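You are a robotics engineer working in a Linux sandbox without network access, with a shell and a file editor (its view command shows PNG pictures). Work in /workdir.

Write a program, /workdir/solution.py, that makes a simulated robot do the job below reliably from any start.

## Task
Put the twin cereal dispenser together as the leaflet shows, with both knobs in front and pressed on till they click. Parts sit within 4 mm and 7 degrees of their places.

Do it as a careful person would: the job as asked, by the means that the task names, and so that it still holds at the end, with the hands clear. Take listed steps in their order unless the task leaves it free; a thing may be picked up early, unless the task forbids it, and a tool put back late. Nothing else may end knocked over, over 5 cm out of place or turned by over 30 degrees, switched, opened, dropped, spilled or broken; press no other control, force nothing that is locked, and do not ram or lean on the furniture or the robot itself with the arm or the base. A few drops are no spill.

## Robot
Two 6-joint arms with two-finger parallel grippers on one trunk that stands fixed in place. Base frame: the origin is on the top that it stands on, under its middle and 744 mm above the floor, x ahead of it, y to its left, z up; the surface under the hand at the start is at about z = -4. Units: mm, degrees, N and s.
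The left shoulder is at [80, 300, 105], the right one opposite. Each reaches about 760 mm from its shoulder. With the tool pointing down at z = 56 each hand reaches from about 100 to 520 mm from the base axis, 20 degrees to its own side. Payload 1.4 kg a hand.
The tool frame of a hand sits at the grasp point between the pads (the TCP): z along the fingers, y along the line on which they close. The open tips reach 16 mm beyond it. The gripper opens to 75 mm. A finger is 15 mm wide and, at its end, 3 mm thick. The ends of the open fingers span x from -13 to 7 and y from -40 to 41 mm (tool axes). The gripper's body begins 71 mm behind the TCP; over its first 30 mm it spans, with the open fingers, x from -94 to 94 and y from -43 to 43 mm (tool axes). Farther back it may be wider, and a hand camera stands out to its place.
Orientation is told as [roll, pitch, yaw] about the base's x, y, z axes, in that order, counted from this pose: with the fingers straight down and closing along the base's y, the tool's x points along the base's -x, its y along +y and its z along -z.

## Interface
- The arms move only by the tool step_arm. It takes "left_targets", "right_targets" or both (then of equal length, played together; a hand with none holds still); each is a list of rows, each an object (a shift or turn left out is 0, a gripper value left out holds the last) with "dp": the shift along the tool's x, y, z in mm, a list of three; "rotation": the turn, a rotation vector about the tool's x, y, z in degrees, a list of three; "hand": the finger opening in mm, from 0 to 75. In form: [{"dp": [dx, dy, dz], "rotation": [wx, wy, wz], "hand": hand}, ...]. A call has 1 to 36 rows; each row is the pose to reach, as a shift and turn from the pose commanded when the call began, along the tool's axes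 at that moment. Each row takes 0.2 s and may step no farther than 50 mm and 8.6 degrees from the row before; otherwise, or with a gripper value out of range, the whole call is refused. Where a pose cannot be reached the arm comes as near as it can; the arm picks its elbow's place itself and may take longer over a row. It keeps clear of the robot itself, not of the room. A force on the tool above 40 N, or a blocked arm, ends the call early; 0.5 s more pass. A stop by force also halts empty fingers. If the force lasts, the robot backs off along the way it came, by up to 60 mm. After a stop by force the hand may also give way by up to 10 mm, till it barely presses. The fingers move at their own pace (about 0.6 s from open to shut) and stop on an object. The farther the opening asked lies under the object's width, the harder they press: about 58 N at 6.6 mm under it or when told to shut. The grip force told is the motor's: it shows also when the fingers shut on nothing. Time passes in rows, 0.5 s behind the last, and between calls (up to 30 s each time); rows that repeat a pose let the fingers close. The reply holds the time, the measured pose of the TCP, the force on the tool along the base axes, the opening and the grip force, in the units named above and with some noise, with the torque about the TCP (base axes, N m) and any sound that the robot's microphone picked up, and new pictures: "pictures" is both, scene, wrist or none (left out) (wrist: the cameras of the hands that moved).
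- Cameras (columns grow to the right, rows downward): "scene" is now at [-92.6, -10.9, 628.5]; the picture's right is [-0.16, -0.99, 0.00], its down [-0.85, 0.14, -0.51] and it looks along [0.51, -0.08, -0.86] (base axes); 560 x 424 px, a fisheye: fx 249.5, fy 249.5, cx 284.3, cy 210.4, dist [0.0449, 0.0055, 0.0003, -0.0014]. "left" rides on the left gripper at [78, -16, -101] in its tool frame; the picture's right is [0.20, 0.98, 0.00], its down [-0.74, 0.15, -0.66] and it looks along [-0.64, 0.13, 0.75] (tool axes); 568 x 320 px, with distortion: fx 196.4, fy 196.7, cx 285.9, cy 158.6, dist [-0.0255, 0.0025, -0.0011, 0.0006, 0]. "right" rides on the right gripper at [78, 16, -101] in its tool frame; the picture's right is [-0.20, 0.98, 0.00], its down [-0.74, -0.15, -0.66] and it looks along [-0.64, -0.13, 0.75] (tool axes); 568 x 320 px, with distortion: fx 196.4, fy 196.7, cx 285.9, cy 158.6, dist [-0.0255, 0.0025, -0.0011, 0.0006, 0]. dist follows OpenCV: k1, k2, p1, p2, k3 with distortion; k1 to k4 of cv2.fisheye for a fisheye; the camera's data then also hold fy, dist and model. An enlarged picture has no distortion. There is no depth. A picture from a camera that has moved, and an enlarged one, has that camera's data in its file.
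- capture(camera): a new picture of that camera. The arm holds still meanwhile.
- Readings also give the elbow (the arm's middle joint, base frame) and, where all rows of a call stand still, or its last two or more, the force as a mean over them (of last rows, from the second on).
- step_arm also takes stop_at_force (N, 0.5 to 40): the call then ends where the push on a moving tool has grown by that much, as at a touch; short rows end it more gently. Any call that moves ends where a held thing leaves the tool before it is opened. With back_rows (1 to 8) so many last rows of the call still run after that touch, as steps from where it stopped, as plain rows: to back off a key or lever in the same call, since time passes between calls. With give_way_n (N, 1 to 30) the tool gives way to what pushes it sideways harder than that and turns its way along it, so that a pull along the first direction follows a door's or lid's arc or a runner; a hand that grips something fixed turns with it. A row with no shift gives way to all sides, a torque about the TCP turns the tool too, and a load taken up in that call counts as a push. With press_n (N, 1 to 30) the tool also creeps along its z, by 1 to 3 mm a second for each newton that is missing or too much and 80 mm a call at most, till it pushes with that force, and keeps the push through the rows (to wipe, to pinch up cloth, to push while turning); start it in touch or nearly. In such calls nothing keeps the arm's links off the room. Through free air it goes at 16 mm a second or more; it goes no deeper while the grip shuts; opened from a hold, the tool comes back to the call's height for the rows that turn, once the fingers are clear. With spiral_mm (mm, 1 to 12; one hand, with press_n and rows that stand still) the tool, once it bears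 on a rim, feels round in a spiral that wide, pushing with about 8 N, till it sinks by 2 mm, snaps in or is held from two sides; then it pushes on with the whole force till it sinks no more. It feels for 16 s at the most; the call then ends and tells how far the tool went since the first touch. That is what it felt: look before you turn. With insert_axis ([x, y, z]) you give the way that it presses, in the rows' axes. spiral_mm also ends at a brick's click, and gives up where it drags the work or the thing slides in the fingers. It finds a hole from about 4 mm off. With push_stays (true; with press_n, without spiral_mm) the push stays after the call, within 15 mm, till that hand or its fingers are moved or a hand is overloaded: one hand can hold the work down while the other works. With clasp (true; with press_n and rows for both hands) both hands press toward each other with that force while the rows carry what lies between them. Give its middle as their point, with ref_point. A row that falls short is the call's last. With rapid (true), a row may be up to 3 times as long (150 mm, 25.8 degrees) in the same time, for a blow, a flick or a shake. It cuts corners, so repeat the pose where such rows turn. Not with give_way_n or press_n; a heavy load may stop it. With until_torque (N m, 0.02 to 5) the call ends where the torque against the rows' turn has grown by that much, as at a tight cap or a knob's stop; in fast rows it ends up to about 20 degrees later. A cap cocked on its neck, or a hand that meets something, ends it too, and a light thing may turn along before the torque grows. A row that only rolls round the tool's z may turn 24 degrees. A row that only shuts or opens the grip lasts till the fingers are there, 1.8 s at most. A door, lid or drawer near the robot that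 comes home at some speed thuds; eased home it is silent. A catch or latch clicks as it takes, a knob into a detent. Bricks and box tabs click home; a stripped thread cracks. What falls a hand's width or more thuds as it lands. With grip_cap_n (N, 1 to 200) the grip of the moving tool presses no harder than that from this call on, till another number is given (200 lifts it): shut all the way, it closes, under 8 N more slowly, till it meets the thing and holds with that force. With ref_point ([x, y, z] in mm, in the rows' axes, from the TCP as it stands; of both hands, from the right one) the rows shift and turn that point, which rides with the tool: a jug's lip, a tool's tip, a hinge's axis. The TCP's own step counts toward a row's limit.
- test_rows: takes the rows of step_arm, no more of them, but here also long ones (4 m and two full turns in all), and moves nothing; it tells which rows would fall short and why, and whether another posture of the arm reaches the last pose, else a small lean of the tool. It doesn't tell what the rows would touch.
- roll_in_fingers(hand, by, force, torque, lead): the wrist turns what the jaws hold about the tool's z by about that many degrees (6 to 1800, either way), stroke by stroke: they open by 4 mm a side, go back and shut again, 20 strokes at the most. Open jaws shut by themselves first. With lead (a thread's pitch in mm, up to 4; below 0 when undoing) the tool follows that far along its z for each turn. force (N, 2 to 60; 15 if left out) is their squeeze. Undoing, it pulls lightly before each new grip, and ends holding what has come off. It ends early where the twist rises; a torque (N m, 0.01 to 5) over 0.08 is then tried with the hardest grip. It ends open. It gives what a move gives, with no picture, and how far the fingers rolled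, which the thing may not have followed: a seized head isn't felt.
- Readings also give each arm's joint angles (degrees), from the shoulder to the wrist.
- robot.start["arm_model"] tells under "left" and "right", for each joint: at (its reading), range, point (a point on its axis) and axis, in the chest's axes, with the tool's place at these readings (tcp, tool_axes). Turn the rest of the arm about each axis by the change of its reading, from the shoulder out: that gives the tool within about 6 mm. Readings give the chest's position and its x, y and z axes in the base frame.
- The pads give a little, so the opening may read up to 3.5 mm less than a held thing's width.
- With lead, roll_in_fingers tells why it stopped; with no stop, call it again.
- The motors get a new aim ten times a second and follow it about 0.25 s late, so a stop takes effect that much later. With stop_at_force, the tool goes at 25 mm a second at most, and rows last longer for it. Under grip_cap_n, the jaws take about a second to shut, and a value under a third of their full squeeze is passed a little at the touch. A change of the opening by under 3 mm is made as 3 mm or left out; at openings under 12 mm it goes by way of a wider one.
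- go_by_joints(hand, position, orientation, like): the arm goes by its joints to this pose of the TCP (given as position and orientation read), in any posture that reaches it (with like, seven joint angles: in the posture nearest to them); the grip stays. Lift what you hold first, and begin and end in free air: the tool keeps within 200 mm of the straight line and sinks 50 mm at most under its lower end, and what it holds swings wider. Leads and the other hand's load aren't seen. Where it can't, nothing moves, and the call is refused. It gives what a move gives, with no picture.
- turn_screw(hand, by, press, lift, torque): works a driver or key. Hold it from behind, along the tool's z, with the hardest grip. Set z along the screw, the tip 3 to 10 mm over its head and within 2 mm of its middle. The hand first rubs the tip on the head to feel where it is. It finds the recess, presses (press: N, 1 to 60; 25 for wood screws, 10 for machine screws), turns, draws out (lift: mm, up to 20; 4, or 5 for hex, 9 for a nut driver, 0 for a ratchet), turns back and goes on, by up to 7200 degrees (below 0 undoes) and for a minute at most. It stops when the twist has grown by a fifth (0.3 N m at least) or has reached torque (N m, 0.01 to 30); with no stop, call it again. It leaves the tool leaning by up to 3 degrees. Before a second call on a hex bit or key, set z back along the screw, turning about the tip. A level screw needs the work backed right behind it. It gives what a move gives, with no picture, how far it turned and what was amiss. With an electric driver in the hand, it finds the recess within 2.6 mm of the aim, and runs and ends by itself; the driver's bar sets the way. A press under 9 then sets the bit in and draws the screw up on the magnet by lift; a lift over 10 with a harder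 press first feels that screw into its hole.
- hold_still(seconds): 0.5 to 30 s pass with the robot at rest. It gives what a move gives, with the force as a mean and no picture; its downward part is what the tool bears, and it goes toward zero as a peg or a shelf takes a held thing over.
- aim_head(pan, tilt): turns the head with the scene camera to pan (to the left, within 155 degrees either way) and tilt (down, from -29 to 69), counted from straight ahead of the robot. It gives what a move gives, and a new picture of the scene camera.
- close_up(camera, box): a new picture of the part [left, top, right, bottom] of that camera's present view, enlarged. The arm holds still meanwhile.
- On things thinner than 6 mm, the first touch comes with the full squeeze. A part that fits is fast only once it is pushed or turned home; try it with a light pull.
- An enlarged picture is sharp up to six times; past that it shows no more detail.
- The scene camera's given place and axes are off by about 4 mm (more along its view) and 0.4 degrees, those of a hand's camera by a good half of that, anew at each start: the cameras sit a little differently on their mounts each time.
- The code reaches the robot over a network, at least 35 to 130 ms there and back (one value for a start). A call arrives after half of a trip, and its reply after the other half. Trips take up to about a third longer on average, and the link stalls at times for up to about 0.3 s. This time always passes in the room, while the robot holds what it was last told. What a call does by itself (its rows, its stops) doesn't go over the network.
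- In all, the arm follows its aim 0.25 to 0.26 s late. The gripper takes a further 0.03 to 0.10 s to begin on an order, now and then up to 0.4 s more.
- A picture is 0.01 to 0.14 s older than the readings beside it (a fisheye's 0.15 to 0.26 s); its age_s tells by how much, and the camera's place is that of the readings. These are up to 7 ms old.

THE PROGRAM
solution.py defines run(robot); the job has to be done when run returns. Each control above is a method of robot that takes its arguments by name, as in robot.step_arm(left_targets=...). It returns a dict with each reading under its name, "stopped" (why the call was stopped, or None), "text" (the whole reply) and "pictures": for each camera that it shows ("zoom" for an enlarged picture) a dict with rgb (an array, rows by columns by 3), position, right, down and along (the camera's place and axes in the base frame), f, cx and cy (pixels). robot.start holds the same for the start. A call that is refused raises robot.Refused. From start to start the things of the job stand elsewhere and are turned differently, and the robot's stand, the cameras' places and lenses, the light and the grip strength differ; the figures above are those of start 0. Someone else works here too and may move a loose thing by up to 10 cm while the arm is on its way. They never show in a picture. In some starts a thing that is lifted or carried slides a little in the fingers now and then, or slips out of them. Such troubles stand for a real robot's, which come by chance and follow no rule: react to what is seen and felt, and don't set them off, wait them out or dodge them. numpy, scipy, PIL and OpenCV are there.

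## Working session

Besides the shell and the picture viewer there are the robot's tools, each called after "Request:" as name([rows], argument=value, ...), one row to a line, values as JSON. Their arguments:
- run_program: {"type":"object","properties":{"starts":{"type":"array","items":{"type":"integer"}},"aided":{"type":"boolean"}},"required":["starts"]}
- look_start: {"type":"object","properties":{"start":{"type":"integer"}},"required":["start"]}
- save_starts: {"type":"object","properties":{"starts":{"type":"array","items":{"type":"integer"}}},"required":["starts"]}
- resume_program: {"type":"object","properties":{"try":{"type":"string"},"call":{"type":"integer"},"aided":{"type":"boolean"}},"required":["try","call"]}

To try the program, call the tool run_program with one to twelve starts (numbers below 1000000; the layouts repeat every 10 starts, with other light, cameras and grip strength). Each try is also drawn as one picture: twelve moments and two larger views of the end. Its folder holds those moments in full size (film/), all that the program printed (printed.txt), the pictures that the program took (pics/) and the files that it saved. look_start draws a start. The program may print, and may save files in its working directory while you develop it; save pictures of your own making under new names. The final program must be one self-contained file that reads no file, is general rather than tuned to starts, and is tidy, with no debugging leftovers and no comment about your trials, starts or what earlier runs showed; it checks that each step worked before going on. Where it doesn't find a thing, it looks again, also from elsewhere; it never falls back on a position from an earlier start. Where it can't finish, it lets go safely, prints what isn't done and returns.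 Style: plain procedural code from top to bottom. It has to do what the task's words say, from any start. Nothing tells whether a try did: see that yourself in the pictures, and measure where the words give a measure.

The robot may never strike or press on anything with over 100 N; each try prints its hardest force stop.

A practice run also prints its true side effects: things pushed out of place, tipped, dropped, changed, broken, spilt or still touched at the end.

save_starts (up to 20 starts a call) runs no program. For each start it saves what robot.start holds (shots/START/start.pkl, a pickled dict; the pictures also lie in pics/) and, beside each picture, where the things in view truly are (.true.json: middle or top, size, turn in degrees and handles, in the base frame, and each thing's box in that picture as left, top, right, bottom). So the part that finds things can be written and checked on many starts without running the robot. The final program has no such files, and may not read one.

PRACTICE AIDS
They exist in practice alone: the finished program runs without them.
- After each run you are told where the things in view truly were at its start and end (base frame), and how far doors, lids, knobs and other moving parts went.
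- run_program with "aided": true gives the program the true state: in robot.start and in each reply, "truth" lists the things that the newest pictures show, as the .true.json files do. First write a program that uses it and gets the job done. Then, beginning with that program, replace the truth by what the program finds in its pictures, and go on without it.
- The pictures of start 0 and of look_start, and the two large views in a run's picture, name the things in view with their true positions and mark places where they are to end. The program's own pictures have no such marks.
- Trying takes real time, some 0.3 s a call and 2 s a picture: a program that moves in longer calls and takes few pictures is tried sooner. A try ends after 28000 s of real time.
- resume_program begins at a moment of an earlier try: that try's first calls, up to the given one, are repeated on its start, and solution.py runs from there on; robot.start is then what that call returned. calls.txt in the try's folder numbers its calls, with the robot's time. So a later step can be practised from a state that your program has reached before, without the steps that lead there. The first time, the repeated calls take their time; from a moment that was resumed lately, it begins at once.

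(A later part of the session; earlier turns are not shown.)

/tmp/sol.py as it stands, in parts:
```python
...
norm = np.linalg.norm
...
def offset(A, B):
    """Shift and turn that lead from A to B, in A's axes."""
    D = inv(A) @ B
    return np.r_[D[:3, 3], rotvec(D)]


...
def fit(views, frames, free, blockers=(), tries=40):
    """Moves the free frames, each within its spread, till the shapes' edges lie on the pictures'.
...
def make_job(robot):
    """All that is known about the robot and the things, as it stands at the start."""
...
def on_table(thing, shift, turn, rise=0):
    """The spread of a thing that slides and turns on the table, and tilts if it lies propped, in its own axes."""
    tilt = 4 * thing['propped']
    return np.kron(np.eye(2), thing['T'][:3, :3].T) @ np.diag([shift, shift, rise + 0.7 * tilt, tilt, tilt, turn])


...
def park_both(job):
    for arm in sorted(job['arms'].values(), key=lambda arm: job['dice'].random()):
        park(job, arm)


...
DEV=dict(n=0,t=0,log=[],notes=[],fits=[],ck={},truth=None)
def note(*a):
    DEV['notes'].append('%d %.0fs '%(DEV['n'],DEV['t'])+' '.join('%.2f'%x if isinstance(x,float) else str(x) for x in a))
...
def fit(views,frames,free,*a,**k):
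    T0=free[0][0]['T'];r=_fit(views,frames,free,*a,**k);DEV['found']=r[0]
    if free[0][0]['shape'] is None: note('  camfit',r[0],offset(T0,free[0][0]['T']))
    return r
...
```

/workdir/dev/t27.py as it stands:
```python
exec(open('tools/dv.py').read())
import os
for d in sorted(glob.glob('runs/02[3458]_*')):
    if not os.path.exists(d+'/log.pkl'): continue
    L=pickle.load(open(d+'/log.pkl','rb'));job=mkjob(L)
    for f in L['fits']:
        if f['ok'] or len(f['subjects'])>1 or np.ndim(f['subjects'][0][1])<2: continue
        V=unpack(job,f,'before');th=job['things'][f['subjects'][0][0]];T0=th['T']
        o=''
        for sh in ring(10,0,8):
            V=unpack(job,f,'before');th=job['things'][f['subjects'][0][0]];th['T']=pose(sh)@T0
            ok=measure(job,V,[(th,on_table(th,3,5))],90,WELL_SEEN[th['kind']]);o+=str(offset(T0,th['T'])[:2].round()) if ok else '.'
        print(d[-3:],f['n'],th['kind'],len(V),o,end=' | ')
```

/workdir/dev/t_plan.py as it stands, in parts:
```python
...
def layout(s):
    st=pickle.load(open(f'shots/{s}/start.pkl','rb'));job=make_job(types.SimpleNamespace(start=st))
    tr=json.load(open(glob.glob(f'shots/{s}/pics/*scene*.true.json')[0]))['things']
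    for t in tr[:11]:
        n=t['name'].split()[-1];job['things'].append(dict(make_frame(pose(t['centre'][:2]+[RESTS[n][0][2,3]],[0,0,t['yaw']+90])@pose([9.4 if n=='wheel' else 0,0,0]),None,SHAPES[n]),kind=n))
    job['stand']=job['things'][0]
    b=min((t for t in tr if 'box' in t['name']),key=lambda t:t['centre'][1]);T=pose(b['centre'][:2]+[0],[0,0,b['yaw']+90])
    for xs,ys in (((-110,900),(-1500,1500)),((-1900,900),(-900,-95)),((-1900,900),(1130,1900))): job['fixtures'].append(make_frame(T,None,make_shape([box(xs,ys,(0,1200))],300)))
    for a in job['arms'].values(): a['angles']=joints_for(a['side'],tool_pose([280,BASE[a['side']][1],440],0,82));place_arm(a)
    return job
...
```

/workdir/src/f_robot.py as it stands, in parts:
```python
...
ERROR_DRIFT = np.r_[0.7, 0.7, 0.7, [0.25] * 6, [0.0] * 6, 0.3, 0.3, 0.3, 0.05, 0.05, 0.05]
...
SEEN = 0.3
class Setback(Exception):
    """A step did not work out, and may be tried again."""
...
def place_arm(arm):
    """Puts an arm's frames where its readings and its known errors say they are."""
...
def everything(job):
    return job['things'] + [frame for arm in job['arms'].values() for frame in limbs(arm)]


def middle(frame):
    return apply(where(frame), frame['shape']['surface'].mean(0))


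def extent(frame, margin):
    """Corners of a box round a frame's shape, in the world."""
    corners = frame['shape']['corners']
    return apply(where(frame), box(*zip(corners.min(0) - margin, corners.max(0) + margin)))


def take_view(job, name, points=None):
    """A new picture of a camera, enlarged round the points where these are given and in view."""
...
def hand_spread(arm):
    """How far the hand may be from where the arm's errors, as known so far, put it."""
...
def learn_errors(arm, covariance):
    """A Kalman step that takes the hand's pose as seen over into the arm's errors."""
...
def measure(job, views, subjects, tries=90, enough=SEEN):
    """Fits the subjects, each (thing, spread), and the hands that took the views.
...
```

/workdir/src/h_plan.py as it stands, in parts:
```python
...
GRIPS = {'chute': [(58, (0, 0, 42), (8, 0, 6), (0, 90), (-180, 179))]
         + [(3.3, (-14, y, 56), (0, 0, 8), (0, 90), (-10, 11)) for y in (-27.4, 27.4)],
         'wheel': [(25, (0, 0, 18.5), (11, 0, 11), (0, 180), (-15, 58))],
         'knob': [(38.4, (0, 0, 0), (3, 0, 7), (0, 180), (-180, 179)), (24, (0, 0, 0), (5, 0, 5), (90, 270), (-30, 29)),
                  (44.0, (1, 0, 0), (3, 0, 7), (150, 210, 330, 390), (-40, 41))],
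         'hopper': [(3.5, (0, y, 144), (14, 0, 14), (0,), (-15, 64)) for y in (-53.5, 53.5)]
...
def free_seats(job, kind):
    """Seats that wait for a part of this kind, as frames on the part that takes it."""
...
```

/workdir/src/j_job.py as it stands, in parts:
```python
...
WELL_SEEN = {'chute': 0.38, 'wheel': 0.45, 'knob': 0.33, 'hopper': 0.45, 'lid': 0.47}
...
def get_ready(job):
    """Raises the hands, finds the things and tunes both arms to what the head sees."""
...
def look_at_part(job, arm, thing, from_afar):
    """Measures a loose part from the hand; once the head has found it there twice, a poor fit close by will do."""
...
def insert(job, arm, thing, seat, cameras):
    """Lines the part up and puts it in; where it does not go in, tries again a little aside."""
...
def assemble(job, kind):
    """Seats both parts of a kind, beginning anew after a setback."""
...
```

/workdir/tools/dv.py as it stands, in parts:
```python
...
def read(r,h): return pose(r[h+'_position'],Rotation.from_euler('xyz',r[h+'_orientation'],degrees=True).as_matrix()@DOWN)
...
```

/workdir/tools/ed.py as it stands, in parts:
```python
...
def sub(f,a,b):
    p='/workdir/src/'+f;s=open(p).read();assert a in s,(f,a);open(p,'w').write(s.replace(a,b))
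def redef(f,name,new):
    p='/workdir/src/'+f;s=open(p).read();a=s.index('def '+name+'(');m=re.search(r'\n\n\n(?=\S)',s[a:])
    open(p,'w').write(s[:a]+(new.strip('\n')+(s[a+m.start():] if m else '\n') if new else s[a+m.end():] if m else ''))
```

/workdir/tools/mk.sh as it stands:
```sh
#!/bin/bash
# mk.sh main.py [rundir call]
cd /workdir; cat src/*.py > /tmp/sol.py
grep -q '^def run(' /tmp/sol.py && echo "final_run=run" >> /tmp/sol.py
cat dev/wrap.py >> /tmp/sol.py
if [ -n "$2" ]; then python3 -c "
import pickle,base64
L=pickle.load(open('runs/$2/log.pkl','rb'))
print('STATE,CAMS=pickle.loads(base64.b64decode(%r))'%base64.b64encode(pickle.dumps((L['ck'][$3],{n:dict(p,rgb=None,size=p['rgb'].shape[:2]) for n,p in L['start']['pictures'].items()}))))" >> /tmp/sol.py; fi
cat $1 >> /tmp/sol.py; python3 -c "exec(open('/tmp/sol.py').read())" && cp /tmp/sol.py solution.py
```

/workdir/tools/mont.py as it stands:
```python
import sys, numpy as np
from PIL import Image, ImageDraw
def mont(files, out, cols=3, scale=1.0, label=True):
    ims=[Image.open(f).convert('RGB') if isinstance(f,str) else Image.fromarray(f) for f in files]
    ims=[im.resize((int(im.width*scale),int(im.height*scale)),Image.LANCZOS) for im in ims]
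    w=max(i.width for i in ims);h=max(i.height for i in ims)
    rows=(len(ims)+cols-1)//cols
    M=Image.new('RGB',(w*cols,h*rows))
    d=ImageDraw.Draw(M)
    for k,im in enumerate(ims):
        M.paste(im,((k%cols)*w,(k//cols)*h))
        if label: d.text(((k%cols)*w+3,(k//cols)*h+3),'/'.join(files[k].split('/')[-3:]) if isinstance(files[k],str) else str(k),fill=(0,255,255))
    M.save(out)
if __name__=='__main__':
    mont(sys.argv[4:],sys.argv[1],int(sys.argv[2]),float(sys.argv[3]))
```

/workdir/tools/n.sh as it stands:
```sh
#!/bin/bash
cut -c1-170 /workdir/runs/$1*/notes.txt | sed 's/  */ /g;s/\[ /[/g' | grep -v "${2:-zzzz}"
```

```bash
cd /workdir; cat > /tmp/e.py <<'E'
import sys;sys.path.insert(0,'/workdir/tools')
from ed import *
f='f_robot.py';j='j_job.py'
redef(f,'measure','''def measure(job, views, subjects, tries=90, enough=SEEN, slack=0):
    """Fits the subjects, each (thing, spread), and the hands that took the views, with so much more drift.

    Tells whether the first subject was seen; if it was not, nothing is changed.
    """
    arms = [arm for arm in job['arms'].values() if any(view['camera']['parent'] is arm['hand'] for view in views)]
    for arm in arms:
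        arm['doubt'] += slack * np.diag(ERROR_DRIFT ** 2)
    free = [(arm['hand'], hand_spread(arm)) for arm in arms] + subjects
    before = [frame['T'] for frame, _ in free]
    things = [subjects[0][0]] + [thing for thing in job['things'] if thing is not subjects[0][0]]
    found, covariances = fit(views, things, free, everything(job), tries)
    if found[0] < enough:
        for (frame, _), T in zip(free, before):
            frame['T'] = T
        for arm in arms:
            arm['doubt'] -= slack * np.diag(ERROR_DRIFT ** 2)
        return False
    for arm, covariance in zip(arms, covariances):
        learn_errors(arm, covariance)
        place_arm(arm)
    return True
''')
redef(j,'look_at_part','''def look_at_part(job, arm, thing, from_afar):
    """Measures a loose part from the hand; once the head has found it there twice, a poor fit close by will do."""
    kind, views = thing['kind'], [take_view(job, arm['side'], extent(thing, 14))]
    if from_afar and 'dist' not in views[0]:
        views.append(take_view(job, arm['side']))
    enough = WELL_SEEN[kind] if thing['width'] == GRIPS[kind][0][0] else min(WELL_SEEN.values())
    for slack in (0, 5, 10) if from_afar else (0,):
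        if measure(job, views, [(thing, on_table(thing, 3 + slack, 5))], 90 + 30 * slack, enough, slack):
            return
    confirmed = any(norm(middle(thing) - point) < 10 for point in job['doubtful'])
    if not (confirmed and measure(job, views, [(thing, on_table(thing, 3, 5))], 0, 0.6 * WELL_SEEN[kind])):
        raise Setback(f'a {kind} is not where it was')
''')
E
python3 /tmp/e.py; python3 - <<'E'
s=open('/workdir/dev/t27.py').read()
a=s.index("        o=''");b=s.index("        print(d[-3:]")
s=s[:a]+"""        o=''
        for sl in (5,10):
            ok=measure(job,V,[(th,on_table(th,3+sl,5))],90+30*sl,WELL_SEEN[th['kind']] if th['width']==GRIPS[th['kind']][0][0] else .33,sl);o+=str(offset(T0,th['T'])[:3].round()) if ok else '.'
            if ok: break
"""+s[b:]
open('/workdir/dev/t27.py','w').write(s)
E
python3 dev/t27.py | sed 's/  */ /g;s/\.00//g'; echo; sed -i 's/None,SHAPES\[n\]),kind=n))/None,SHAPES[n]),kind=n,propped=False))/' dev/t_plan.py; timeout 400 python3 dev/t3.py
```

```text
201 217 chute 2 .. | 203 239 chute 2 .. | 205 355 wheel 1 .. | 206 144 chute 2 .. | 212 504 knob 2 .. | 215 492 knob 2 .. | 217 279 wheel 1 .. | 224 764 hopper 2 [ 0 -3 -8] | 224 879 hopper 1 [ 0 -10 13] | 224 1433 hopper 1 .. | 224 1944 hopper 2 .. | 224 3175 hopper 1 .. | 224 3588 hopper 1 .. | 224 3815 hopper 1 .. | 224 4027 hopper 1 .. | 224 4400 hopper 1 .. | 224 5458 hopper 1 .. | 224 6034 hopper 1 [ 3 -4 0] | 224 7381 hopper 1 .. | 224 7775 hopper 1 .. | 225 157 chute 2 .. | 231 1106 hopper 2 [ 0 13 10] | 231 2554 hopper 2 .. | 231 4652 hopper 2 .. | 231 4652 hopper 2 .. | 231 7850 hopper 2 .. | 231 12576 hopper 2 .. | 232 84 chute 2 .. | 232 845 knob 2 .. | 232 925 hopper 1 [-1 -1 0] | 232 1042 lid 1 [ 1 11 0] | 232 4206 lid 1 [ 6 14 0] | 237 134 chute 2 .. | 
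chute 1 l95/1>l50/8 l50/8 l67/1 5s
chute 2 l-119/-6>l50/5>l25/12 r-102/-12>l-37/4>l25/13 l-37/4>l25/13 40s
chute 3 l-130/-21>l-95/-4>l55/4>l25/12 l140/-9>l85/1>l50/8 l-127/-15>l52/4>l25/12 63s
knob 1 l50/10 l50/9 l50/10 0s
knob 2 l-40/2>l42/11 l-40/0>l25/9 l-40/3>l45/11 22s
hopper 1 l-90/-17>r155/-9>l62/9 l45/12 l62/3 19s
hopper 2 r-117/-11>r145/-1>l59/10 l135/-22>r62/0>l45/12 l132/-14>r155/2>l45/12 43s
```

```bash
cd /workdir; for r in 025_start224 028_start231 027_start224; do tools/n.sh $r | grep 'measure hopper False' | awk '{printf "%s:%s ",$1,$6}'; echo; done; tools/n.sh 025_start224 | grep 'plan hopper' | cut -c1-70 | head -14
```

```text
764:0.34 879:0.41 1433:0.16 1944:0.22 3175:0.16 3588:0.18 3815:0.25 4027:0.20 4400:0.04 5458:0.12 6034:0.22 7381:0.03 7775:0.03 
1106:0.29 2554:0.27 4652:0.27 4652:0.25 7850:0.30 12576:0.23 
242:0.33 349:0.33 351:0.34 351:0.27 1446:0.38 1637:0.35 1640:0.39 1642:0.37 1647:0.36 
474 680s plan hopper right 12.24 50.00 [501. -213.] [436. -32. 150.]
761 710s plan hopper right -5.73 147.50 [453. -399.] [253. 304. 55.]
865 795s plan hopper right -1.20 137.50 [453. -399.] [193. -69. 55.]
898 880s plan hopper left 10.70 57.50 [462. 272.] [437. -32. 150.]
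1430 1053s plan hopper left -10.66 102.50 [466. 449.] [160. 22. 150.]
1941 1217s plan hopper right -20.45 145.00 [324. -326.] [237. -4. 150.
3172 1594s plan hopper left -8.70 107.50 [465. 445.] [236. -70. 150.]
3586 1724s plan hopper left -14.99 132.50 [463. 447.] [252. -148. 150.
3812 1904s plan hopper left -9.01 90.00 [666. 452.] [232. -88. 150.]
4025 2028s plan hopper right -9.72 117.50 [325. -328.] [160. 12. 150.]
4398 2172s plan hopper left -11.38 130.00 [537. 145.] [249. 37. 150.]
5454 2608s plan hopper left 10.12 57.50 [487. 78.] [437. 97. 150.]
6031 2781s plan hopper left -21.26 90.00 [607. 241.] [218. -34. 150.]
7379 3208s plan hopper left -14.29 90.00 [524. 148.] [238. -150. 150.]
```

```bash
cd /workdir; cat > /tmp/e.py <<'E'
import sys;sys.path.insert(0,'/workdir/tools')
from ed import *
j='j_job.py'
sub(j,"""    enough = WELL_SEEN[kind] if thing['width'] == GRIPS[kind][0][0] else min(WELL_SEEN.values())
    for slack in (0, 5, 10) if from_afar else (0,):
""","""    for slack in (0, 5, 10) if from_afar else (0,):
        enough = WELL_SEEN[kind] if slack or thing['width'] == GRIPS[kind][0][0] else min(WELL_SEEN.values())
""")
E
python3 /tmp/e.py; for m in 3 4 5; do echo "--m$m"; head -20 dev/m$m.py | cut -c1-160; done; for d in runs/02[3458]_*; do [ -f $d/notes.txt ] && awk -v d=${d: -3} '/ plan /{k=$4} /SETBACK.*held thing left/{printf "%s:%s:row%s ",d,k,$11}' $d/notes.txt; done
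```

```text
--m3
def dev_run(robot):
    job=resume(robot);arm=job['arms']['left'];thing=arm['load']
    wheel=max((t for t in job['things'] if t['kind']=='wheel'),key=lambda t:where(t)[1,3])
    press_on(job,arm,thing);let_go(job,arm,wheel)
    for kind in ('knob','hopper','lid'):
        for _ in range(4):
            checkpoint(job,kind)
            if free_seats(job,kind): install(job,kind)
--m4
def dev_run(robot):
    job=make_job(robot);arm=job['arms']['left'];anchor(job,arm);rng=np.random.default_rng(0);out=[]
    while len(out)<500:
        r,a,z,h,l=rng.uniform((70,-110,15,-120,-15),(300,110,140,120,60))
        q=joints_for('left',tool_pose(BASE['left']*[1,1,0]+rot([0,0,a])@[r,0,z],a+h,l))
        if joint_room(q)<4 or abs(q[4])>75: continue
        c=clearance(dict(job,fixtures=[]),arm,q,55)[0]
        if c<0 or (c>30 and r>230): continue
        ch=[offset(forward('left',arm['command']),T) for T in forward('left',np.linspace(arm['command'],q,13)[1:])]
        try: t=robot.test_rows(left_targets=[{'dp':x[:3].tolist(),'rotation':x[3:].tolist()} for x in ch])['text']
        except robot.Refused as e: t='REFUSED '+str(e)
        out.append((q,t))
    pickle.dump(out,open('self.pkl','wb'))
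--m5
def dev_run(robot):
    job=make_job(robot)
    for arm in job['arms'].values():
        move_to(job, arm, tool_pose(arm['hand']['T'][:3, 3] + [0, 0, 200], 0, 30), 15)
    park_both(job)
    import re
    res={}
    cands=[('right',h,l,t) for h in(11,26) for l in(-8,0,8) for t in (0,-15)]
    cands+=[('left',h,l,t) for h in(-4,11,26) for l in(-15,-30,-45) for t in(0,-15)]
    cands+=[('left',h,l,t) for h in(176,191) for l in(30,45,60) for t in(0,15)]
    cands+=[('left',h,l,t) for h in(-94,-109) for l in(20,40) for t in(-15,15)]
    for side,h,l,t in cands:
        arm=job['arms'][side];out=[]
        for z in(15,35,55):
            Ts=[pose([114+dx,-204+dy,z],rot([0,0,h])@rot([t,0,0])@rot([0,-l,0])@DOWN) for dx in(20,10,0,-10,-20) for dy in(20,10,0,-10,-20)]
            q=joints_for(side,np.array(Ts))
            if z==15: info=(joint_room(q[12]),clearance(job,arm,q[12],55)[0])
            rows=rows_for(arm,np.vstack([np.linspace(arm['command'],q[0],9)[1:],q]))
            tx=call(job,'test_rows',**{side+'_targets':rows})['text']
            m=re.search(r'fall short: row ([\d, ]+)',tx);bad=[int(x) for x in m.group(1).replace(' ','').split(',') if x] if m else []
201:knob:row15 211:lid:row7 212:lid:row7 214:lid:row11 224:hopper:row10 249:lid:row5 231:hopper:row6 232:chute:row4 232:knob:row17 232:lid:row17 244:chute:row12 244:knob:row11 244:lid:row11 
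```

```bash
cd /workdir; cat > dev/m7.py <<'E'
# practice only: lets hoppers go in mid carry to exercise the recovery
_call2=call;DEV['drops']=0
def call(job,control,**k):
    for side,arm in job['arms'].items():
        rows=k.get(side+'_targets');t=arm['load']
        if control=='step_arm' and rows and DEV.get('carry') and t and t['kind']=='hopper' and DEV['drops']<=2-len(free_seats(job,'hopper')) and len(rows)>8:
            DEV['drops']+=1;n=min(len(rows)-2,int(np.random.default_rng(int(abs(arm['angles'][0])*1e3)).integers(3,15)))
            rows=rows[:n+2];rows[n]['hand']=11.0;r=_call2(job,control,**{side+'_targets':rows});note('DROP',n,middle(t).round())
            return dict(r,stopped='dev drop')
    r=_call2(job,control,**k)
    if control=='close_up' and k['camera']=='scene' and DEV['drops']:
        s=sorted(str((t['centre'],t['yaw'])) for t in r.get('truth',[]) if t['name']=='cereal hopper' and t['centre'][2]<200)
        for x in s:
            if x not in DEV.setdefault('seen',set()): DEV['seen'].add(x);note('TRUE',x)
    return r
_travel=travel
def travel(*a):
    DEV['carry']=True
    try: _travel(*a)
    finally: DEV['carry']=False
def dev_run(robot):
    job=make_job(robot);get_ready(job)
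    for kind in('chute','hopper'): assemble(job,kind)
    park_both(job);note('DONE')
E
tools/mk.sh dev/m7.py
```

```text
(no output)
```

Request:
run_program(starts=[140,141,142,143,144,145,146,147,148,149], aided=true)

```text
start 140: the program ran to its end; ended at 557 s after 408 calls; force stops 0; side effects: none; picture: runs/031_start140/film.png
truly, at the start (base frame, mm): dispenser stand middle [381.0, 75.0, 51.0], turned -99.0 degrees; dispenser chute middle [241.0, 307.0, 26.0], turned -138.0 degrees; paddle wheel middle [259.0, 401.0, 15.0], turned -76.0 degrees; cereal hopper middle [442.0, 312.0, 70.0], turned -94.0 degrees; hopper lid middle [459.0, 490.0, 11.0], turned -101.0 degrees; dispenser chute middle [140.0, 16.0, 26.0], turned -61.0 degrees; paddle wheel middle [222.0, -106.0, 15.0], turned -116.0 degrees; cereal hopper middle [389.0, -148.0, 70.0], turned -110.0 degrees; hopper lid middle [394.0, -343.0, 11.0], turned -85.0 degrees; dispenser knob middle [306.0, 492.0, 11.0], turned -114.0 degrees; dispenser knob middle [233.0, -220.0, 11.0], turned -130.0 degrees; oatmeal box middle [639.0, -340.0, 80.0], turned -102.0 degrees; oatmeal box middle [609.0, -487.0, 80.0], turned -102.0 degrees; cereal dispenser leaflet middle [694.0, 391.0, 127.0], turned -100.0 degrees
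truly, at the end (base frame, mm): dispenser stand middle [381.0, 75.0, 51.0], turned -99.0 degrees; dispenser chute middle [384.0, 140.0, 121.0], turned -99.0 degrees; paddle wheel middle [259.0, 401.0, 15.0], turned -76.0 degrees; cereal hopper middle [442.0, 312.0, 70.0], turned -94.0 degrees; hopper lid middle [459.0, 490.0, 11.0], turned -101.0 degrees; dispenser chute middle [364.0, 13.0, 121.0], turned -99.0 degrees; paddle wheel middle [222.0, -106.0, 15.0], turned -116.0 degrees; cereal hopper middle [394.0, -139.0, 70.0], turned -109.0 degrees; hopper lid middle [394.0, -343.0, 11.0], turned -85.0 degrees; dispenser knob middle [306.0, 492.0, 11.0], turned -114.0 degrees; dispenser knob middle [233.0, -220.0, 11.0], turned -130.0 degrees
Trying again: the left arm stopped: dev drop.
Trying again: something is in the way of the left arm.
Trying again: something is in the way of the left arm.
Trying again: something is in the way of the left arm.
Trying again: something is in the way of the left arm.
Trying again: something is in the way of the left arm.
Trying again: something is in the way of the left arm.
Trying again: something is in the way of the left arm.
Trying again: something is in the way of the left arm.
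Trying again: something is in the way of the left arm.
Trying again: something is in the way of the left arm.
Trying again: something is in the way of the left arm.
Trying again: something is in the way of the left arm.
Trying again: something is in the way of the left arm.
Trying again: something is in the way of the left arm.
Trying again: something is in the way of the left arm.
Trying again: something is in the way of the left arm.
Trying again: something is in the way of the left arm.
408 556s EXC Traceback (most recent call last):
  File "solution.py", line 1781, in run
    try: dev_run(robot)
         ~~~~~~~^^^^^^^
  File "solution.py", line 1814, in dev_run
    for kind in('chute','hopper'): assemble(job,kind)
                                   ~~~~~~~~^^^^^^^^^^
  File "solution.py", line 1699, in assemble
    raise Failure(f'a {kind} could not be seated')
<run_path>.Failure: a hopper could not be seated

start 141: the program ran to its end; ended at 3122 s after 5091 calls; force stops 0; side effects: none; picture: runs/031_start141/film.png
truly, at the start (base frame, mm): dispenser stand middle [370.0, 101.0, 52.0], turned -86.0 degrees; dispenser chute middle [172.0, 202.0, 26.0], turned -105.0 degrees; paddle wheel middle [248.0, 323.0, 16.0], turned -106.0 degrees; cereal hopper middle [398.0, 322.0, 70.0], turned -88.0 degrees; hopper lid middle [380.0, 520.0, 12.0], turned -95.0 degrees; dispenser chute middle [226.0, -50.0, 26.0], turned -79.0 degrees; paddle wheel middle [269.0, -184.0, 16.0], turned -116.0 degrees; cereal hopper middle [451.0, -122.0, 70.0], turned -84.0 degrees; hopper lid middle [517.0, -274.0, 12.0], turned -57.0 degrees; dispenser knob middle [128.0, 442.0, 12.0], turned -88.0 degrees; dispenser knob middle [393.0, -330.0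, 12.0], turned -89.0 degrees; cereal dispenser leaflet middle [634.0, 403.0, 128.0], turned -87.0 degrees; oatmeal box middle [733.0, -233.0, 80.0], turned -88.0 degrees; oatmeal box middle [739.0, -383.0, 80.0], turned -88.0 degrees
truly, at the end (base frame, mm): dispenser stand middle [370.0, 101.0, 52.0], turned -86.0 degrees; dispenser chute middle [359.0, 165.0, 121.0], turned -86.0 degrees; paddle wheel middle [248.0, 323.0, 16.0], turned -106.0 degrees; cereal hopper middle [367.0, 37.0, 219.0], turned -87.0 degrees; hopper lid middle [380.0, 520.0, 12.0], turned -95.0 degrees; dispenser chute middle [367.0, 37.0, 121.0], turned -87.0 degrees; paddle wheel middle [269.0, -184.0, 16.0], turned -116.0 degrees; cereal hopper middle [346.0, -306.0, 50.0], turned -132.0 degrees; hopper lid middle [517.0, -274.0, 12.0], turned -57.0 degrees; dispenser knob middle [128.0, 442.0, 12.0], turned -88.0 degrees; dispenser knob middle [425.0, -377.0, 12.0], turned -90.0 degrees
Trying again: a chute is not where it was.
Trying again: the right arm stopped: dev drop.
Trying again: a hopper lies so that no hand can take it.
Trying again: a hopper lies so that no hand can take it.
Trying again: a hopper lies so that no hand can take it.
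Trying again: a hopper lies so that no hand can take it.
Trying again: a hopper lies so that no hand can take it.
Trying again: a hopper lies so that no hand can take it.
Trying again: a hopper lies so that no hand can take it.
Trying again: a hopper lies so that no hand can take it.
Trying again: a hopper lies so that no hand can take it.
Trying again: a hopper lies so that no hand can take it.
Trying again: a hopper lies so that no hand can take it.
Trying again: a hopper lies so that no hand can take it.
Trying again: a hopper lies so that no hand can take it.
Trying again: a hopper lies so that no hand can take it.
Trying again: the right arm stopped: stopped in row 7 (right hand): the held thing left the tool; the commanded pose is now the measured one.
Trying again: a hopper lies so that no hand can take it.
5091 3122s EXC Traceback (most recent call last):
  File "solution.py", line 1781, in run
    try: dev_run(robot)
         ~~~~~~~^^^^^^^
  File "solution.py", line 1814, in dev_run
    for kind in('chute','hopper'): assemble(job,kind)
                                   ~~~~~~~~^^^^^^^^^^
  File "solution.py", line 1699, in assemble
    raise Failure(f'a {kind} could not be seated')
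<run_path>.Failure: a hopper could not be seated

start 142: the program ran to its end; ended at 1911 s after 3034 calls; force stops 0; side effects: none; picture: runs/031_start142/film.png
truly, at the start (base frame, mm): dispenser stand middle [383.0, 61.0, 52.0], turned -96.0 degrees; dispenser chute middle [233.0, 219.0, 26.0], turned -79.0 degrees; paddle wheel middle [359.0, 329.0, 16.0], turned -69.0 degrees; cereal hopper middle [528.0, 256.0, 70.0], turned -116.0 degrees; hopper lid middle [548.0, 442.0, 12.0], turned -130.0 degrees; dispenser chute middle [189.0, -77.0, 26.0], turned -110.0 degrees; paddle wheel middle [154.0, -149.0, 16.0], turned -103.0 degrees; cereal hopper middle [363.0, -174.0, 70.0], turned -116.0 degrees; hopper lid middle [314.0, -322.0, 12.0], turned -101.0 degrees; dispenser knob middle [350.0, 422.0, 12.0], turned -102.0 degrees; dispenser knob middle [114.0, -204.0, 12.0], turned -94.0 degrees; oatmeal box middle [637.0, -375.0, 80.0], turned -105.0 degrees; oatmeal box middle [598.0, -520.0, 80.0], turned -105.0 degrees; cereal dispenser leaflet middle [741.0, 307.0, 128.0], turned -102.0 degrees
truly, at the end (base frame, mm): dispenser stand middle [383.0, 61.0, 52.0], turned -96.0 degrees; dispenser chute middle [369.0, -2.0, 121.0], turned 83.0 degrees; paddle wheel middle [359.0, 329.0, 16.0], turned -69.0 degrees; cereal hopper middle [383.0, 126.0, 219.0], turned 174.0 degrees; hopper lid middle [579.0, 516.0, 12.0], turned -127.0 degrees; dispenser chute middle [383.0, 126.0, 121.0], turned -96.0 degrees; paddle wheel middle [154.0, -149.0, 16.0], turned -103.0 degrees; cereal hopper middle [369.0, -1.0, 219.0], turned -7.0 degrees; hopper lid middle [319.0, -424.0, 12.0], turned -97.0 degrees; dispenser knob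 middle [350.0, 422.0, 12.0], turned -102.0 degrees; dispenser knob middle [114.0, -204.0, 12.0], turned -94.0 degrees
Trying again: the left arm stopped: stopped in row 7 (left hand): the held thing left the tool; the commanded pose is now the measured one.
Trying again: the left arm stopped: dev drop.
Trying again: a hopper lies so that no hand can take it.
Trying again: the hopper is not to be seen at its seat.
Trying again: the right arm stopped: dev drop.
Trying again: a hopper is not where it was.

start 143: the program ran to its end; ended at 2209 s after 4129 calls; force stops 0; side effects: none; picture: runs/031_start143/film.png
truly, at the start (base frame, mm): dispenser stand middle [412.0, 86.0, 52.0], turned -93.0 degrees; dispenser chute middle [219.0, 258.0, 27.0], turned -70.0 degrees; paddle wheel middle [206.0, 374.0, 17.0], turned -62.0 degrees; cereal hopper middle [428.0, 330.0, 71.0], turned -82.0 degrees; hopper lid middle [411.0, 514.0, 12.0], turned -100.0 degrees; dispenser chute middle [185.0, -42.0, 27.0], turned -92.0 degrees; paddle wheel middle [247.0, -131.0, 17.0], turned -61.0 degrees; cereal hopper middle [390.0, -141.0, 71.0], turned -97.0 degrees; hopper lid middle [440.0, -295.0, 12.0], turned -115.0 degrees; dispenser knob middle [315.0, 370.0, 12.0], turned -84.0 degrees; dispenser knob middle [319.0, -311.0, 12.0], turned -67.0 degrees; oatmeal box middle [704.0, -270.0, 81.0], turned -91.0 degrees; oatmeal box middle [702.0, -420.0, 81.0], turned -91.0 degrees; cereal dispenser leaflet middle [657.0, 467.0, 128.0], turned -94.0 degrees
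truly, at the end (base frame, mm): dispenser stand middle [412.0, 87.0, 52.0], turned -93.0 degrees; dispenser chute middle [408.0, 151.0, 122.0], turned -93.0 degrees; paddle wheel middle [206.0, 374.0, 17.0], turned -62.0 degrees; cereal hopper middle [402.0, 23.0, 220.0], turned -93.0 degrees; hopper lid middle [411.0, 514.0, 12.0], turned -100.0 degrees; dispenser chute middle [402.0, 23.0, 122.0], turned -93.0 degrees; paddle wheel middle [247.0, -136.0, 18.0], turned -63.0 degrees; cereal hopper middle [347.0, -112.0, 62.0], turned -85.0 degrees; hopper lid middle [440.0, -295.0, 12.0], turned -115.0 degrees; dispenser knob middle [315.0, 370.0, 12.0], turned -84.0 degrees; dispenser knob middle [319.0, -311.0, 12.0], turned -67.0 degrees
Trying again: a chute is not where it was.
Trying again: the left arm stopped: dev drop.
Trying again: a hopper lies so that no hand can take it.
Trying again: a hopper lies so that no hand can take it.
Trying again: a hopper lies so that no hand can take it.
Trying again: a hopper lies so that no hand can take it.
Trying again: a hopper lies so that no hand can take it.
Trying again: a hopper lies so that no hand can take it.
Trying again: the fingers did not get hold of the hopper.
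Trying again: a hopper is not where it was.
Trying again: a hopper is not where it was.
Trying again: a hopper lies so that no hand can take it.
Trying again: a hopper lies so that no hand can take it.
Trying again: the fingers did not get hold of the hopper.
Trying again: a hopper lies so that no hand can take it.
Trying again: a hopper is not where it was.
Trying again: a hopper lies so that no hand can take it.
Trying again: a hopper lies so that no hand can take it.
4129 2209s EXC Traceback (most recent call last):
  File "solution.py", line 1781, in run
    try: dev_run(robot)
         ~~~~~~~^^^^^^^
  File "solution.py", line 1814, in dev_run
    for kind in('chute','hopper'): assemble(job,kind)
                                   ~~~~~~~~^^^^^^^^^^
  File "solution.py", line 1699, in assemble
    raise Failure(f'a {kind} could not be seated')
<run_path>.Failure: a hopper could not be seated

start 144: the simulator could not run this start; take another

start 145: the program ran to its end; ended at 2524 s after 4614 calls; force stops 0; side effects: none; picture: runs/031_start145/film.png
truly, at the start (base frame, mm): dispenser stand middle [399.0, 96.0, 51.0], turned -77.0 degrees; dispenser chute middle [170.0, 224.0, 26.0], turned -108.0 degrees; paddle wheel middle [203.0, 334.0, 15.0], turned -88.0 degrees; cereal hopper middle [390.0, 318.0, 70.0], turned -73.0 degrees; hopper lid middle [359.0, 466.0, 11.0], turned -59.0 degrees; dispenser chute middle [246.0, -1.0, 26.0], turned -104.0 degrees; paddle wheel middle [243.0, -167.0, 15.0], turned -64.0 degrees; cereal hopper middle [450.0, -134.0, 70.0], turned -77.0 degrees; hopper lid middle [529.0, -263.0, 11.0], turned -74.0 degrees; dispenser knob middle [182.0, 461.0, 11.0], turned -92.0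 degrees; dispenser knob middle [265.0, -244.0, 11.0], turned -79.0 degrees; cereal dispenser leaflet middle [580.0, 472.0, 127.0], turned -77.0 degrees; oatmeal box middle [763.0, -218.0, 80.0], turned -81.0 degrees; oatmeal box middle [787.0, -366.0, 80.0], turned -81.0 degrees
truly, at the end (base frame, mm): dispenser stand middle [399.0, 96.0, 51.0], turned -77.0 degrees; dispenser chute middle [377.0, 157.0, 121.0], turned -77.0 degrees; paddle wheel middle [203.0, 334.0, 15.0], turned -88.0 degrees; cereal hopper middle [508.0, 224.0, 56.0], turned -167.0 degrees; hopper lid middle [359.0, 466.0, 11.0], turned -59.0 degrees; dispenser chute middle [407.0, 32.0, 121.0], turned -77.0 degrees; paddle wheel middle [243.0, -167.0, 15.0], turned -64.0 degrees; cereal hopper middle [378.0, 157.0, 219.0], turned -77.0 degrees; hopper lid middle [529.0, -263.0, 11.0], turned -74.0 degrees; dispenser knob middle [182.0, 461.0, 11.0], turned -92.0 degrees; dispenser knob middle [265.0, -244.0, 11.0], turned -79.0 degrees
Trying again: the left arm stopped: dev drop.
Trying again: a hopper lies so that no hand can take it.
Trying again: a hopper lies so that no hand can take it.
Trying again: a hopper lies so that no hand can take it.
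Trying again: a hopper lies so that no hand can take it.
Trying again: a hopper is not where it was.
Trying again: a hopper lies so that no hand can take it.
Trying again: a hopper is not where it was.
Trying again: a hopper lies so that no hand can take it.
Trying again: a hopper is not where it was.
Trying again: the fingers did not get hold of the hopper.
Trying again: a hopper lies so that no hand can take it.
Trying again: a hopper lies so that no hand can take it.
Trying again: a hopper lies so that no hand can take it.
Trying again: a hopper lies so that no hand can take it.
Trying again: the fingers did not get hold of the hopper.
Trying again: a hopper lies so that no hand can take it.
4614 2524s EXC Traceback (most recent call last):
  File "solution.py", line 1781, in run
    try: dev_run(robot)
         ~~~~~~~^^^^^^^
  File "solution.py", line 1814, in dev_run
    for kind in('chute','hopper'): assemble(job,kind)
                                   ~~~~~~~~^^^^^^^^^^
  File "solution.py", line 1699, in assemble
    raise Failure(f'a {kind} could not be seated')
<run_path>.Failure: a hopper could not be seated

start 146: the program ran to its end; ended at 843 s after 755 calls; force stops 0; side effects: none; picture: runs/031_start146/film.png
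truly, at the start (base frame, mm): dispenser stand middle [410.0, 60.0, 53.0], turned -103.0 degrees; dispenser chute middle [289.0, 212.0, 28.0], turned -133.0 degrees; paddle wheel middle [229.0, 370.0, 17.0], turned -110.0 degrees; cereal hopper middle [465.0, 280.0, 72.0], turned -95.0 degrees; hopper lid middle [524.0, 464.0, 13.0], turned -108.0 degrees; dispenser chute middle [186.0, -85.0, 28.0], turned -55.0 degrees; paddle wheel middle [281.0, -162.0, 17.0], turned -124.0 degrees; cereal hopper middle [430.0, -169.0, 72.0], turned -110.0 degrees; hopper lid middle [339.0, -338.0, 13.0], turned -78.0 degrees; dispenser knob middle [381.0, 493.0, 13.0], turned -105.0 degrees; dispenser knob middle [173.0, -264.0, 13.0], turned -98.0 degrees; oatmeal box middle [668.0, -346.0, 82.0], turned -101.0 degrees; oatmeal box middle [639.0, -493.0, 82.0], turned -101.0 degrees; cereal dispenser leaflet middle [700.0, 330.0, 129.0], turned -103.0 degrees
truly, at the end (base frame, mm): dispenser stand middle [410.0, 60.0, 53.0], turned -103.0 degrees; dispenser chute middle [417.0, 124.0, 123.0], turned -104.0 degrees; paddle wheel middle [229.0, 370.0, 17.0], turned -110.0 degrees; cereal hopper middle [388.0, 0.0, 221.0], turned -103.0 degrees; hopper lid middle [524.0, 464.0, 13.0], turned -108.0 degrees; dispenser chute middle [388.0, 0.0, 123.0], turned -103.0 degrees; paddle wheel middle [281.0, -162.0, 17.0], turned -123.0 degrees; cereal hopper middle [418.0, 125.0, 221.0], turned -104.0 degrees; hopper lid middle [335.0, -375.0, 13.0], turned -73.0 degrees; dispenser knob middle [381.0, 493.0, 13.0], turned -105.0 degrees; dispenser knob middle [173.0, -264.0, 13.0], turned -98.0 degrees
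Trying again: the left arm stopped: dev drop.
Trying again: a hopper is not where it was.
Trying again: the right arm stopped: dev drop.

start 147: the program ran to its end; ended at 1018 s after 959 calls; force stops 0; side effects: none; picture: runs/031_start147/film.png
truly, at the start (base frame, mm): dispenser stand middle [382.0, 61.0, 48.0], turned -104.0 degrees; dispenser chute middle [201.0, 240.0, 23.0], turned -132.0 degrees; paddle wheel middle [318.0, 347.0, 13.0], turned -98.0 degrees; cereal hopper middle [446.0, 271.0, 67.0], turned -103.0 degrees; hopper lid middle [475.0, 455.0, 8.0], turned -111.0 degrees; dispenser chute middle [230.0, -123.0, 23.0], turned -50.0 degrees; paddle wheel middle [211.0, -215.0, 13.0], turned -84.0 degrees; cereal hopper middle [430.0, -174.0, 67.0], turned -109.0 degrees; hopper lid middle [394.0, -357.0, 8.0], turned -122.0 degrees; dispenser knob middle [368.0, 426.0, 8.0], turned -92.0 degrees; dispenser knob middle [224.0, -306.0, 8.0], turned -125.0 degrees; oatmeal box middle [666.0, -344.0, 77.0], turned -99.0 degrees; oatmeal box middle [643.0, -492.0, 77.0], turned -99.0 degrees
truly, at the end (base frame, mm): dispenser stand middle [289.0, 58.0, 48.0], turned -105.0 degrees; dispenser chute middle [299.0, 123.0, 118.0], turned -106.0 degrees; paddle wheel middle [318.0, 347.0, 13.0], turned -98.0 degrees; cereal hopper middle [266.0, -1.0, 216.0], turned -106.0 degrees; hopper lid middle [475.0, 455.0, 8.0], turned -111.0 degrees; dispenser chute middle [265.0, -1.0, 118.0], turned -105.0 degrees; paddle wheel middle [211.0, -215.0, 13.0], turned -84.0 degrees; cereal hopper middle [299.0, 122.0, 216.0], turned 165.0 degrees; hopper lid middle [394.0, -357.0, 8.0], turned -122.0 degrees; dispenser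 knob middle [368.0, 426.0, 8.0], turned -92.0 degrees; dispenser knob middle [224.0, -306.0, 8.0], turned -125.0 degrees
Looking again: the stand is not where it was.
Trying again: the left arm stopped: dev drop.
Trying again: a hopper lies so that no hand can take it.
Trying again: a hopper lies so that no hand can take it.
Trying again: a hopper lies so that no hand can take it.
Trying again: a hopper lies so that no hand can take it.
Trying again: a hopper lies so that no hand can take it.
Trying again: the left arm stopped: dev drop.
91 101s WRONG stand [382.0, 61.0, 48.0] [-81.57 -25.15   0.     0.     0.    -1.16]

start 148: the program ran to its end; ended at 1155 s after 2941 calls; force stops 0; side effects: none; picture: runs/031_start148/film.png
truly, at the start (base frame, mm): dispenser stand middle [380.0, 36.0, 55.0], turned -100.0 degrees; dispenser chute middle [357.0, 251.0, 29.0], turned -123.0 degrees; paddle wheel middle [225.0, 333.0, 19.0], turned -94.0 degrees; cereal hopper middle [497.0, 258.0, 73.0], turned -111.0 degrees; hopper lid middle [533.0, 425.0, 15.0], turned -94.0 degrees; dispenser chute middle [323.0, -166.0, 29.0], turned -121.0 degrees; paddle wheel middle [138.0, -113.0, 19.0], turned -115.0 degrees; cereal hopper middle [463.0, -211.0, 73.0], turned -108.0 degrees; hopper lid middle [286.0, -360.0, 15.0], turned -132.0 degrees; dispenser knob middle [425.0, 466.0, 15.0], turned -68.0 degrees; dispenser knob middle [233.0, -224.0, 15.0], turned -77.0 degrees; oatmeal box middle [623.0, -393.0, 83.0], turned -105.0 degrees; oatmeal box middle [584.0, -538.0, 83.0], turned -105.0 degrees
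truly, at the end (base frame, mm): dispenser stand middle [380.0, 36.0, 55.0], turned -100.0 degrees; dispenser chute middle [384.0, 101.0, 124.0], turned -100.0 degrees; paddle wheel middle [225.0, 333.0, 19.0], turned -94.0 degrees; cereal hopper middle [384.0, 101.0, 222.0], turned -100.0 degrees; hopper lid middle [528.0, 435.0, 15.0], turned -94.0 degrees; dispenser chute middle [361.0, -25.0, 124.0], turned -100.0 degrees; paddle wheel middle [138.0, -113.0, 19.0], turned -115.0 degrees; cereal hopper middle [629.0, -175.0, 53.0], turned -37.0 degrees; hopper lid middle [286.0, -360.0, 15.0], turned -132.0 degrees; dispenser knob middle [425.0, 466.0, 15.0], turned -68.0 degrees; dispenser knob middle [233.0, -224.0, 15.0], turned -77.0 degrees
Trying again: the left arm stopped: dev drop.
Trying again: the right arm stopped: dev drop.
Trying again: a hopper lies so that no hand can take it.
Trying again: a hopper lies so that no hand can take it.
Trying again: a hopper lies so that no hand can take it.
Trying again: a hopper lies so that no hand can take it.
Trying again: a hopper lies so that no hand can take it.
Trying again: a hopper lies so that no hand can take it.
Trying again: a hopper lies so that no hand can take it.
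Trying again: a hopper lies so that no hand can take it.
Trying again: a hopper lies so that no hand can take it.
Trying again: a hopper lies so that no hand can take it.
Trying again: a hopper lies so that no hand can take it.
Trying again: a hopper lies so that no hand can take it.
Trying again: a hopper lies so that no hand can take it.
Trying again: a hopper lies so that no hand can take it.
Trying again: a hopper lies so that no hand can take it.
2941 1155s EXC Traceback (most recent call last):
  File "solution.py", line 1781, in run
    try: dev_run(robot)
         ~~~~~~~^^^^^^^
  File "solution.py", line 1814, in dev_run
    for kind in('chute','hopper'): assemble(job,kind)
                                   ~~~~~~~~^^^^^^^^^^
  File "solution.py", line 1699, in assemble
    raise Failure(f'a {kind} could not be seated')
<run_path>.Failure: a hopper could not be seated

start 149: the program ran to its end; ended at 2201 s after 2732 calls; force stops 0; side effects: none; picture: runs/031_start149/film.png
truly, at the start (base frame, mm): dispenser stand middle [391.0, 188.0, 48.0], turned -86.0 degrees; dispenser chute middle [161.0, 310.0, 22.0], turned -84.0 degrees; paddle wheel middle [223.0, 415.0, 12.0], turned -69.0 degrees; cereal hopper middle [377.0, 408.0, 66.0], turned -78.0 degrees; hopper lid middle [364.0, 608.0, 8.0], turned -128.0 degrees; dispenser chute middle [127.0, 39.0, 22.0], turned -61.0 degrees; paddle wheel middle [192.0, -97.0, 12.0], turned -89.0 degrees; cereal hopper middle [387.0, -34.0, 66.0], turned -85.0 degrees; hopper lid middle [365.0, -169.0, 8.0], turned -91.0 degrees; dispenser knob middle [188.0, 527.0, 8.0], turned -56.0 degrees; dispenser knob middle [266.0, -185.0, 8.0], turned -67.0 degrees; oatmeal box middle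 [694.0, -302.0, 76.0], turned -87.0 degrees; oatmeal box middle [685.0, -152.0, 76.0], turned -87.0 degrees; cereal dispenser leaflet middle [589.0, 461.0, 124.0], turned -81.0 degrees
truly, at the end (base frame, mm): dispenser stand middle [391.0, 188.0, 48.0], turned -86.0 degrees; dispenser chute middle [379.0, 252.0, 117.0], turned -86.0 degrees; paddle wheel middle [223.0, 415.0, 12.0], turned -69.0 degrees; cereal hopper middle [380.0, 252.0, 215.0], turned -176.0 degrees; hopper lid middle [367.0, 639.0, 8.0], turned -130.0 degrees; dispenser chute middle [387.0, 124.0, 117.0], turned -87.0 degrees; paddle wheel middle [192.0, -97.0, 12.0], turned -89.0 degrees; cereal hopper middle [388.0, 125.0, 215.0], turned -87.0 degrees; hopper lid middle [365.0, -169.0, 8.0], turned -91.0 degrees; dispenser knob middle [188.0, 527.0, 8.0], turned -56.0 degrees; dispenser knob middle [266.0, -185.0, 8.0], turned -67.0 degrees
Trying again: a chute is not where it was.
Trying again: the left arm stopped: dev drop.
Trying again: a hopper lies so that no hand can take it.
Trying again: a hopper lies so that no hand can take it.
Trying again: the left arm stopped: dev drop.
Trying again: a hopper lies so that no hand can take it.
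Trying again: a hopper lies so that no hand can take it.
Trying again: a hopper lies so that no hand can take it.
Trying again: a hopper lies so that no hand can take it.
Trying again: a hopper lies so that no hand can take it.
Trying again: the left arm does not reach far enough.
Trying again: a hopper lies so that no hand can take it.
Trying again: a hopper lies so that no hand can take it.
```

```bash
cd /workdir; for s in 140 141 142 143 145 146 147 148 149; do echo "== $s"; tools/n.sh 031_start$s | grep 'DROP\|TRUE\|plan hopper' | cut -d' ' -f1,3- | sed 's/\.0\b//g;s/plan hopper //' | cut -c1-60 | head -9 | tr '\n' ';'; echo; done; tools/n.sh 031_start140 | sed -n '/DROP/,$p' | head -8
```

```text
== 140
335 left 13.03 45.00 [399. -153.] [374. 8. 149.];353 DROP 3 [428. -157. 204.];
== 141
302 right 11.86 52.50 [451. -124.] [367. 35. 149.];316 DROP 11 [396. -128. 155.];322 TRUE ([338, -310, 50], -132);322 TRUE ([398, 322, 70], -88);1244 left 12.27 50.00 [400. 321.] [367. 35. 149.];4807 right -36.07 97.50 [388. -256.] [343. -363. 150.];4822 TRUE ([346, -306, 50], -132);
== 142
1619 left 13.29 45.00 [531. 257.] [384. 127. 149.];1634 DROP 12 [443. 231. 245.];1640 TRUE ([363, -174, 70], -116);1640 TRUE ([533, 401, 54], -149);2092 left -15.81 127.50 [469. 363.] [222. 432. 55.];2113 TRUE ([174, 490, 50], -52);2122 left 7.05 62.50 [221. 433.] [384. 127. 149.];2197 TRUE ([231, 512, 70], -146);2209 left 13.34 45.00 [233. 515.] [384. 127. 149.];
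== 143
299 left 12.33 47.50 [394. -138.] [405. 27. 149.];311 DROP 9 [426. -52. 254.];318 TRUE ([347, -112, 62], -85);318 TRUE ([428, 330, 71], -82);336 left 12.96 47.50 [429. 335.] [404. 27. 149.];1985 right 2.25 155.00 [541. -407.] [177. 7. 55.];2219 right -5.47 152.50 [441. -297.] [178. -10. 55.];2533 left -22.97 135.00 [520. 332.] [165. 77. 55.];3093 right 1.87 150.00 [538. -412.] [176. -11. 55.];
== 145
256 left 13.36 45.00 [394. 319.] [381. 158. 149.];266 DROP 11 [437. 327. 234.];272 TRUE ([450, -134, 70], -77);272 TRUE ([508, 224, 56], -167);660 left 9.45 62.50 [453. -135.] [380. 158. 149.];1468 left -71.80 127.50 [590. -395.] [378. -367. 150.];1972 right -31.09 90.00 [658. -251.] [198. 89. 150.];2523 right -20.26 142.50 [592. -392.] [210. -0. 55.];2757 left -10.39 127.50 [564. -262.] [142. 62. 55.];
== 146
164 left 12.35 50.00 [437. -169.] [393. 1. 149.];185 DROP 4 [431. -138. 197.];192 TRUE ([373, -260, 57], -122);192 TRUE ([465, 280, 72], -95);218 left 13.02 47.50 [473. 282.] [393. 1. 149.];568 left -34.83 127.50 [622. 182.] [217. 65. 150.];672 right 1.47 45.00 [437. -187.] [260. 214. 0.];683 DROP 9 [438. -236. 248.];690 TRUE ([284, -264, 52], 161);
== 147
328 left 11.51 52.50 [439. -177.] [273. -3. 149.];340 DROP 12 [356. -84. 268.];347 TRUE ([446, 271, 67], -103);347 TRUE ([496, 44, 47], -96);725 left 12.69 47.50 [453. 270.] [273. -3. 149.];868 left 5.25 37.50 [491. -33.] [476. 14. 0.];884 DROP 5 [505. 45. 109.];891 TRUE ([502, 65, 47], -101);920 left 12.57 45.00 [493. -16.] [306. 122. 149.];
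== 148
172 left 13.38 45.00 [501. 256.] [386. 99. 149.];186 DROP 8 [472. 189. 263.];192 TRUE ([463, -211, 73], -108);192 TRUE ([565, 323, 57], -99);204 left 5.27 62.50 [557. 247.] [386. 99. 149.];255 right 10.48 57.50 [465. -214.] [363. -27. 149.];266 DROP 13 [436. -141. 263.];272 TRUE ([629, -175, 53], -37);
== 149
578 left 12.73 45.00 [388. -39.] [389. 119. 149.];591 DROP 5 [398. -34. 225.];598 TRUE ([377, 408, 66], -78);598 TRUE ([572, -70, 46], -101);951 left -5.62 145.00 [499. -62.] [104. 115. 55.];980 TRUE ([150, 55, 46], -142);990 right 6.19 62.50 [105. 112.] [389. 119. 149.];1042 left 13.66 45.00 [381. 404.] [382. 249. 149.];1052 DROP 5 [392. 397. 165.];
353 402s DROP 3 [428. -157. 204.]
353 402s SETBACK the left arm stopped: dev drop
355 406s gap 22.70 22.90
356 408s CHECKPOINT hopper
359 419s SETBACK something is in the way of the left arm
360 422s CHECKPOINT hopper
362 428s SETBACK something is in the way of the left arm
363 430s CHECKPOINT hopper
```

```bash
cd /workdir; cat > dev/t24.py <<'E'
exec(open('tools/dv.py').read())
ims=[]
for s in (140,141,143,145,148):
    im=np.array(Image.open(sorted(glob.glob(f'runs/031_start{s}/film/11*'))[0]).convert('RGB'));h,w=im.shape[:2]
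    ims.append(cv2.resize(im[int(.1*h):int(.8*h),int(.22*w):int(.85*w)],(460,330),interpolation=cv2.INTER_CUBIC))
mont(ims,'v/a.png',3)
E
python3 dev/t24.py
```

```text
(no output)
```

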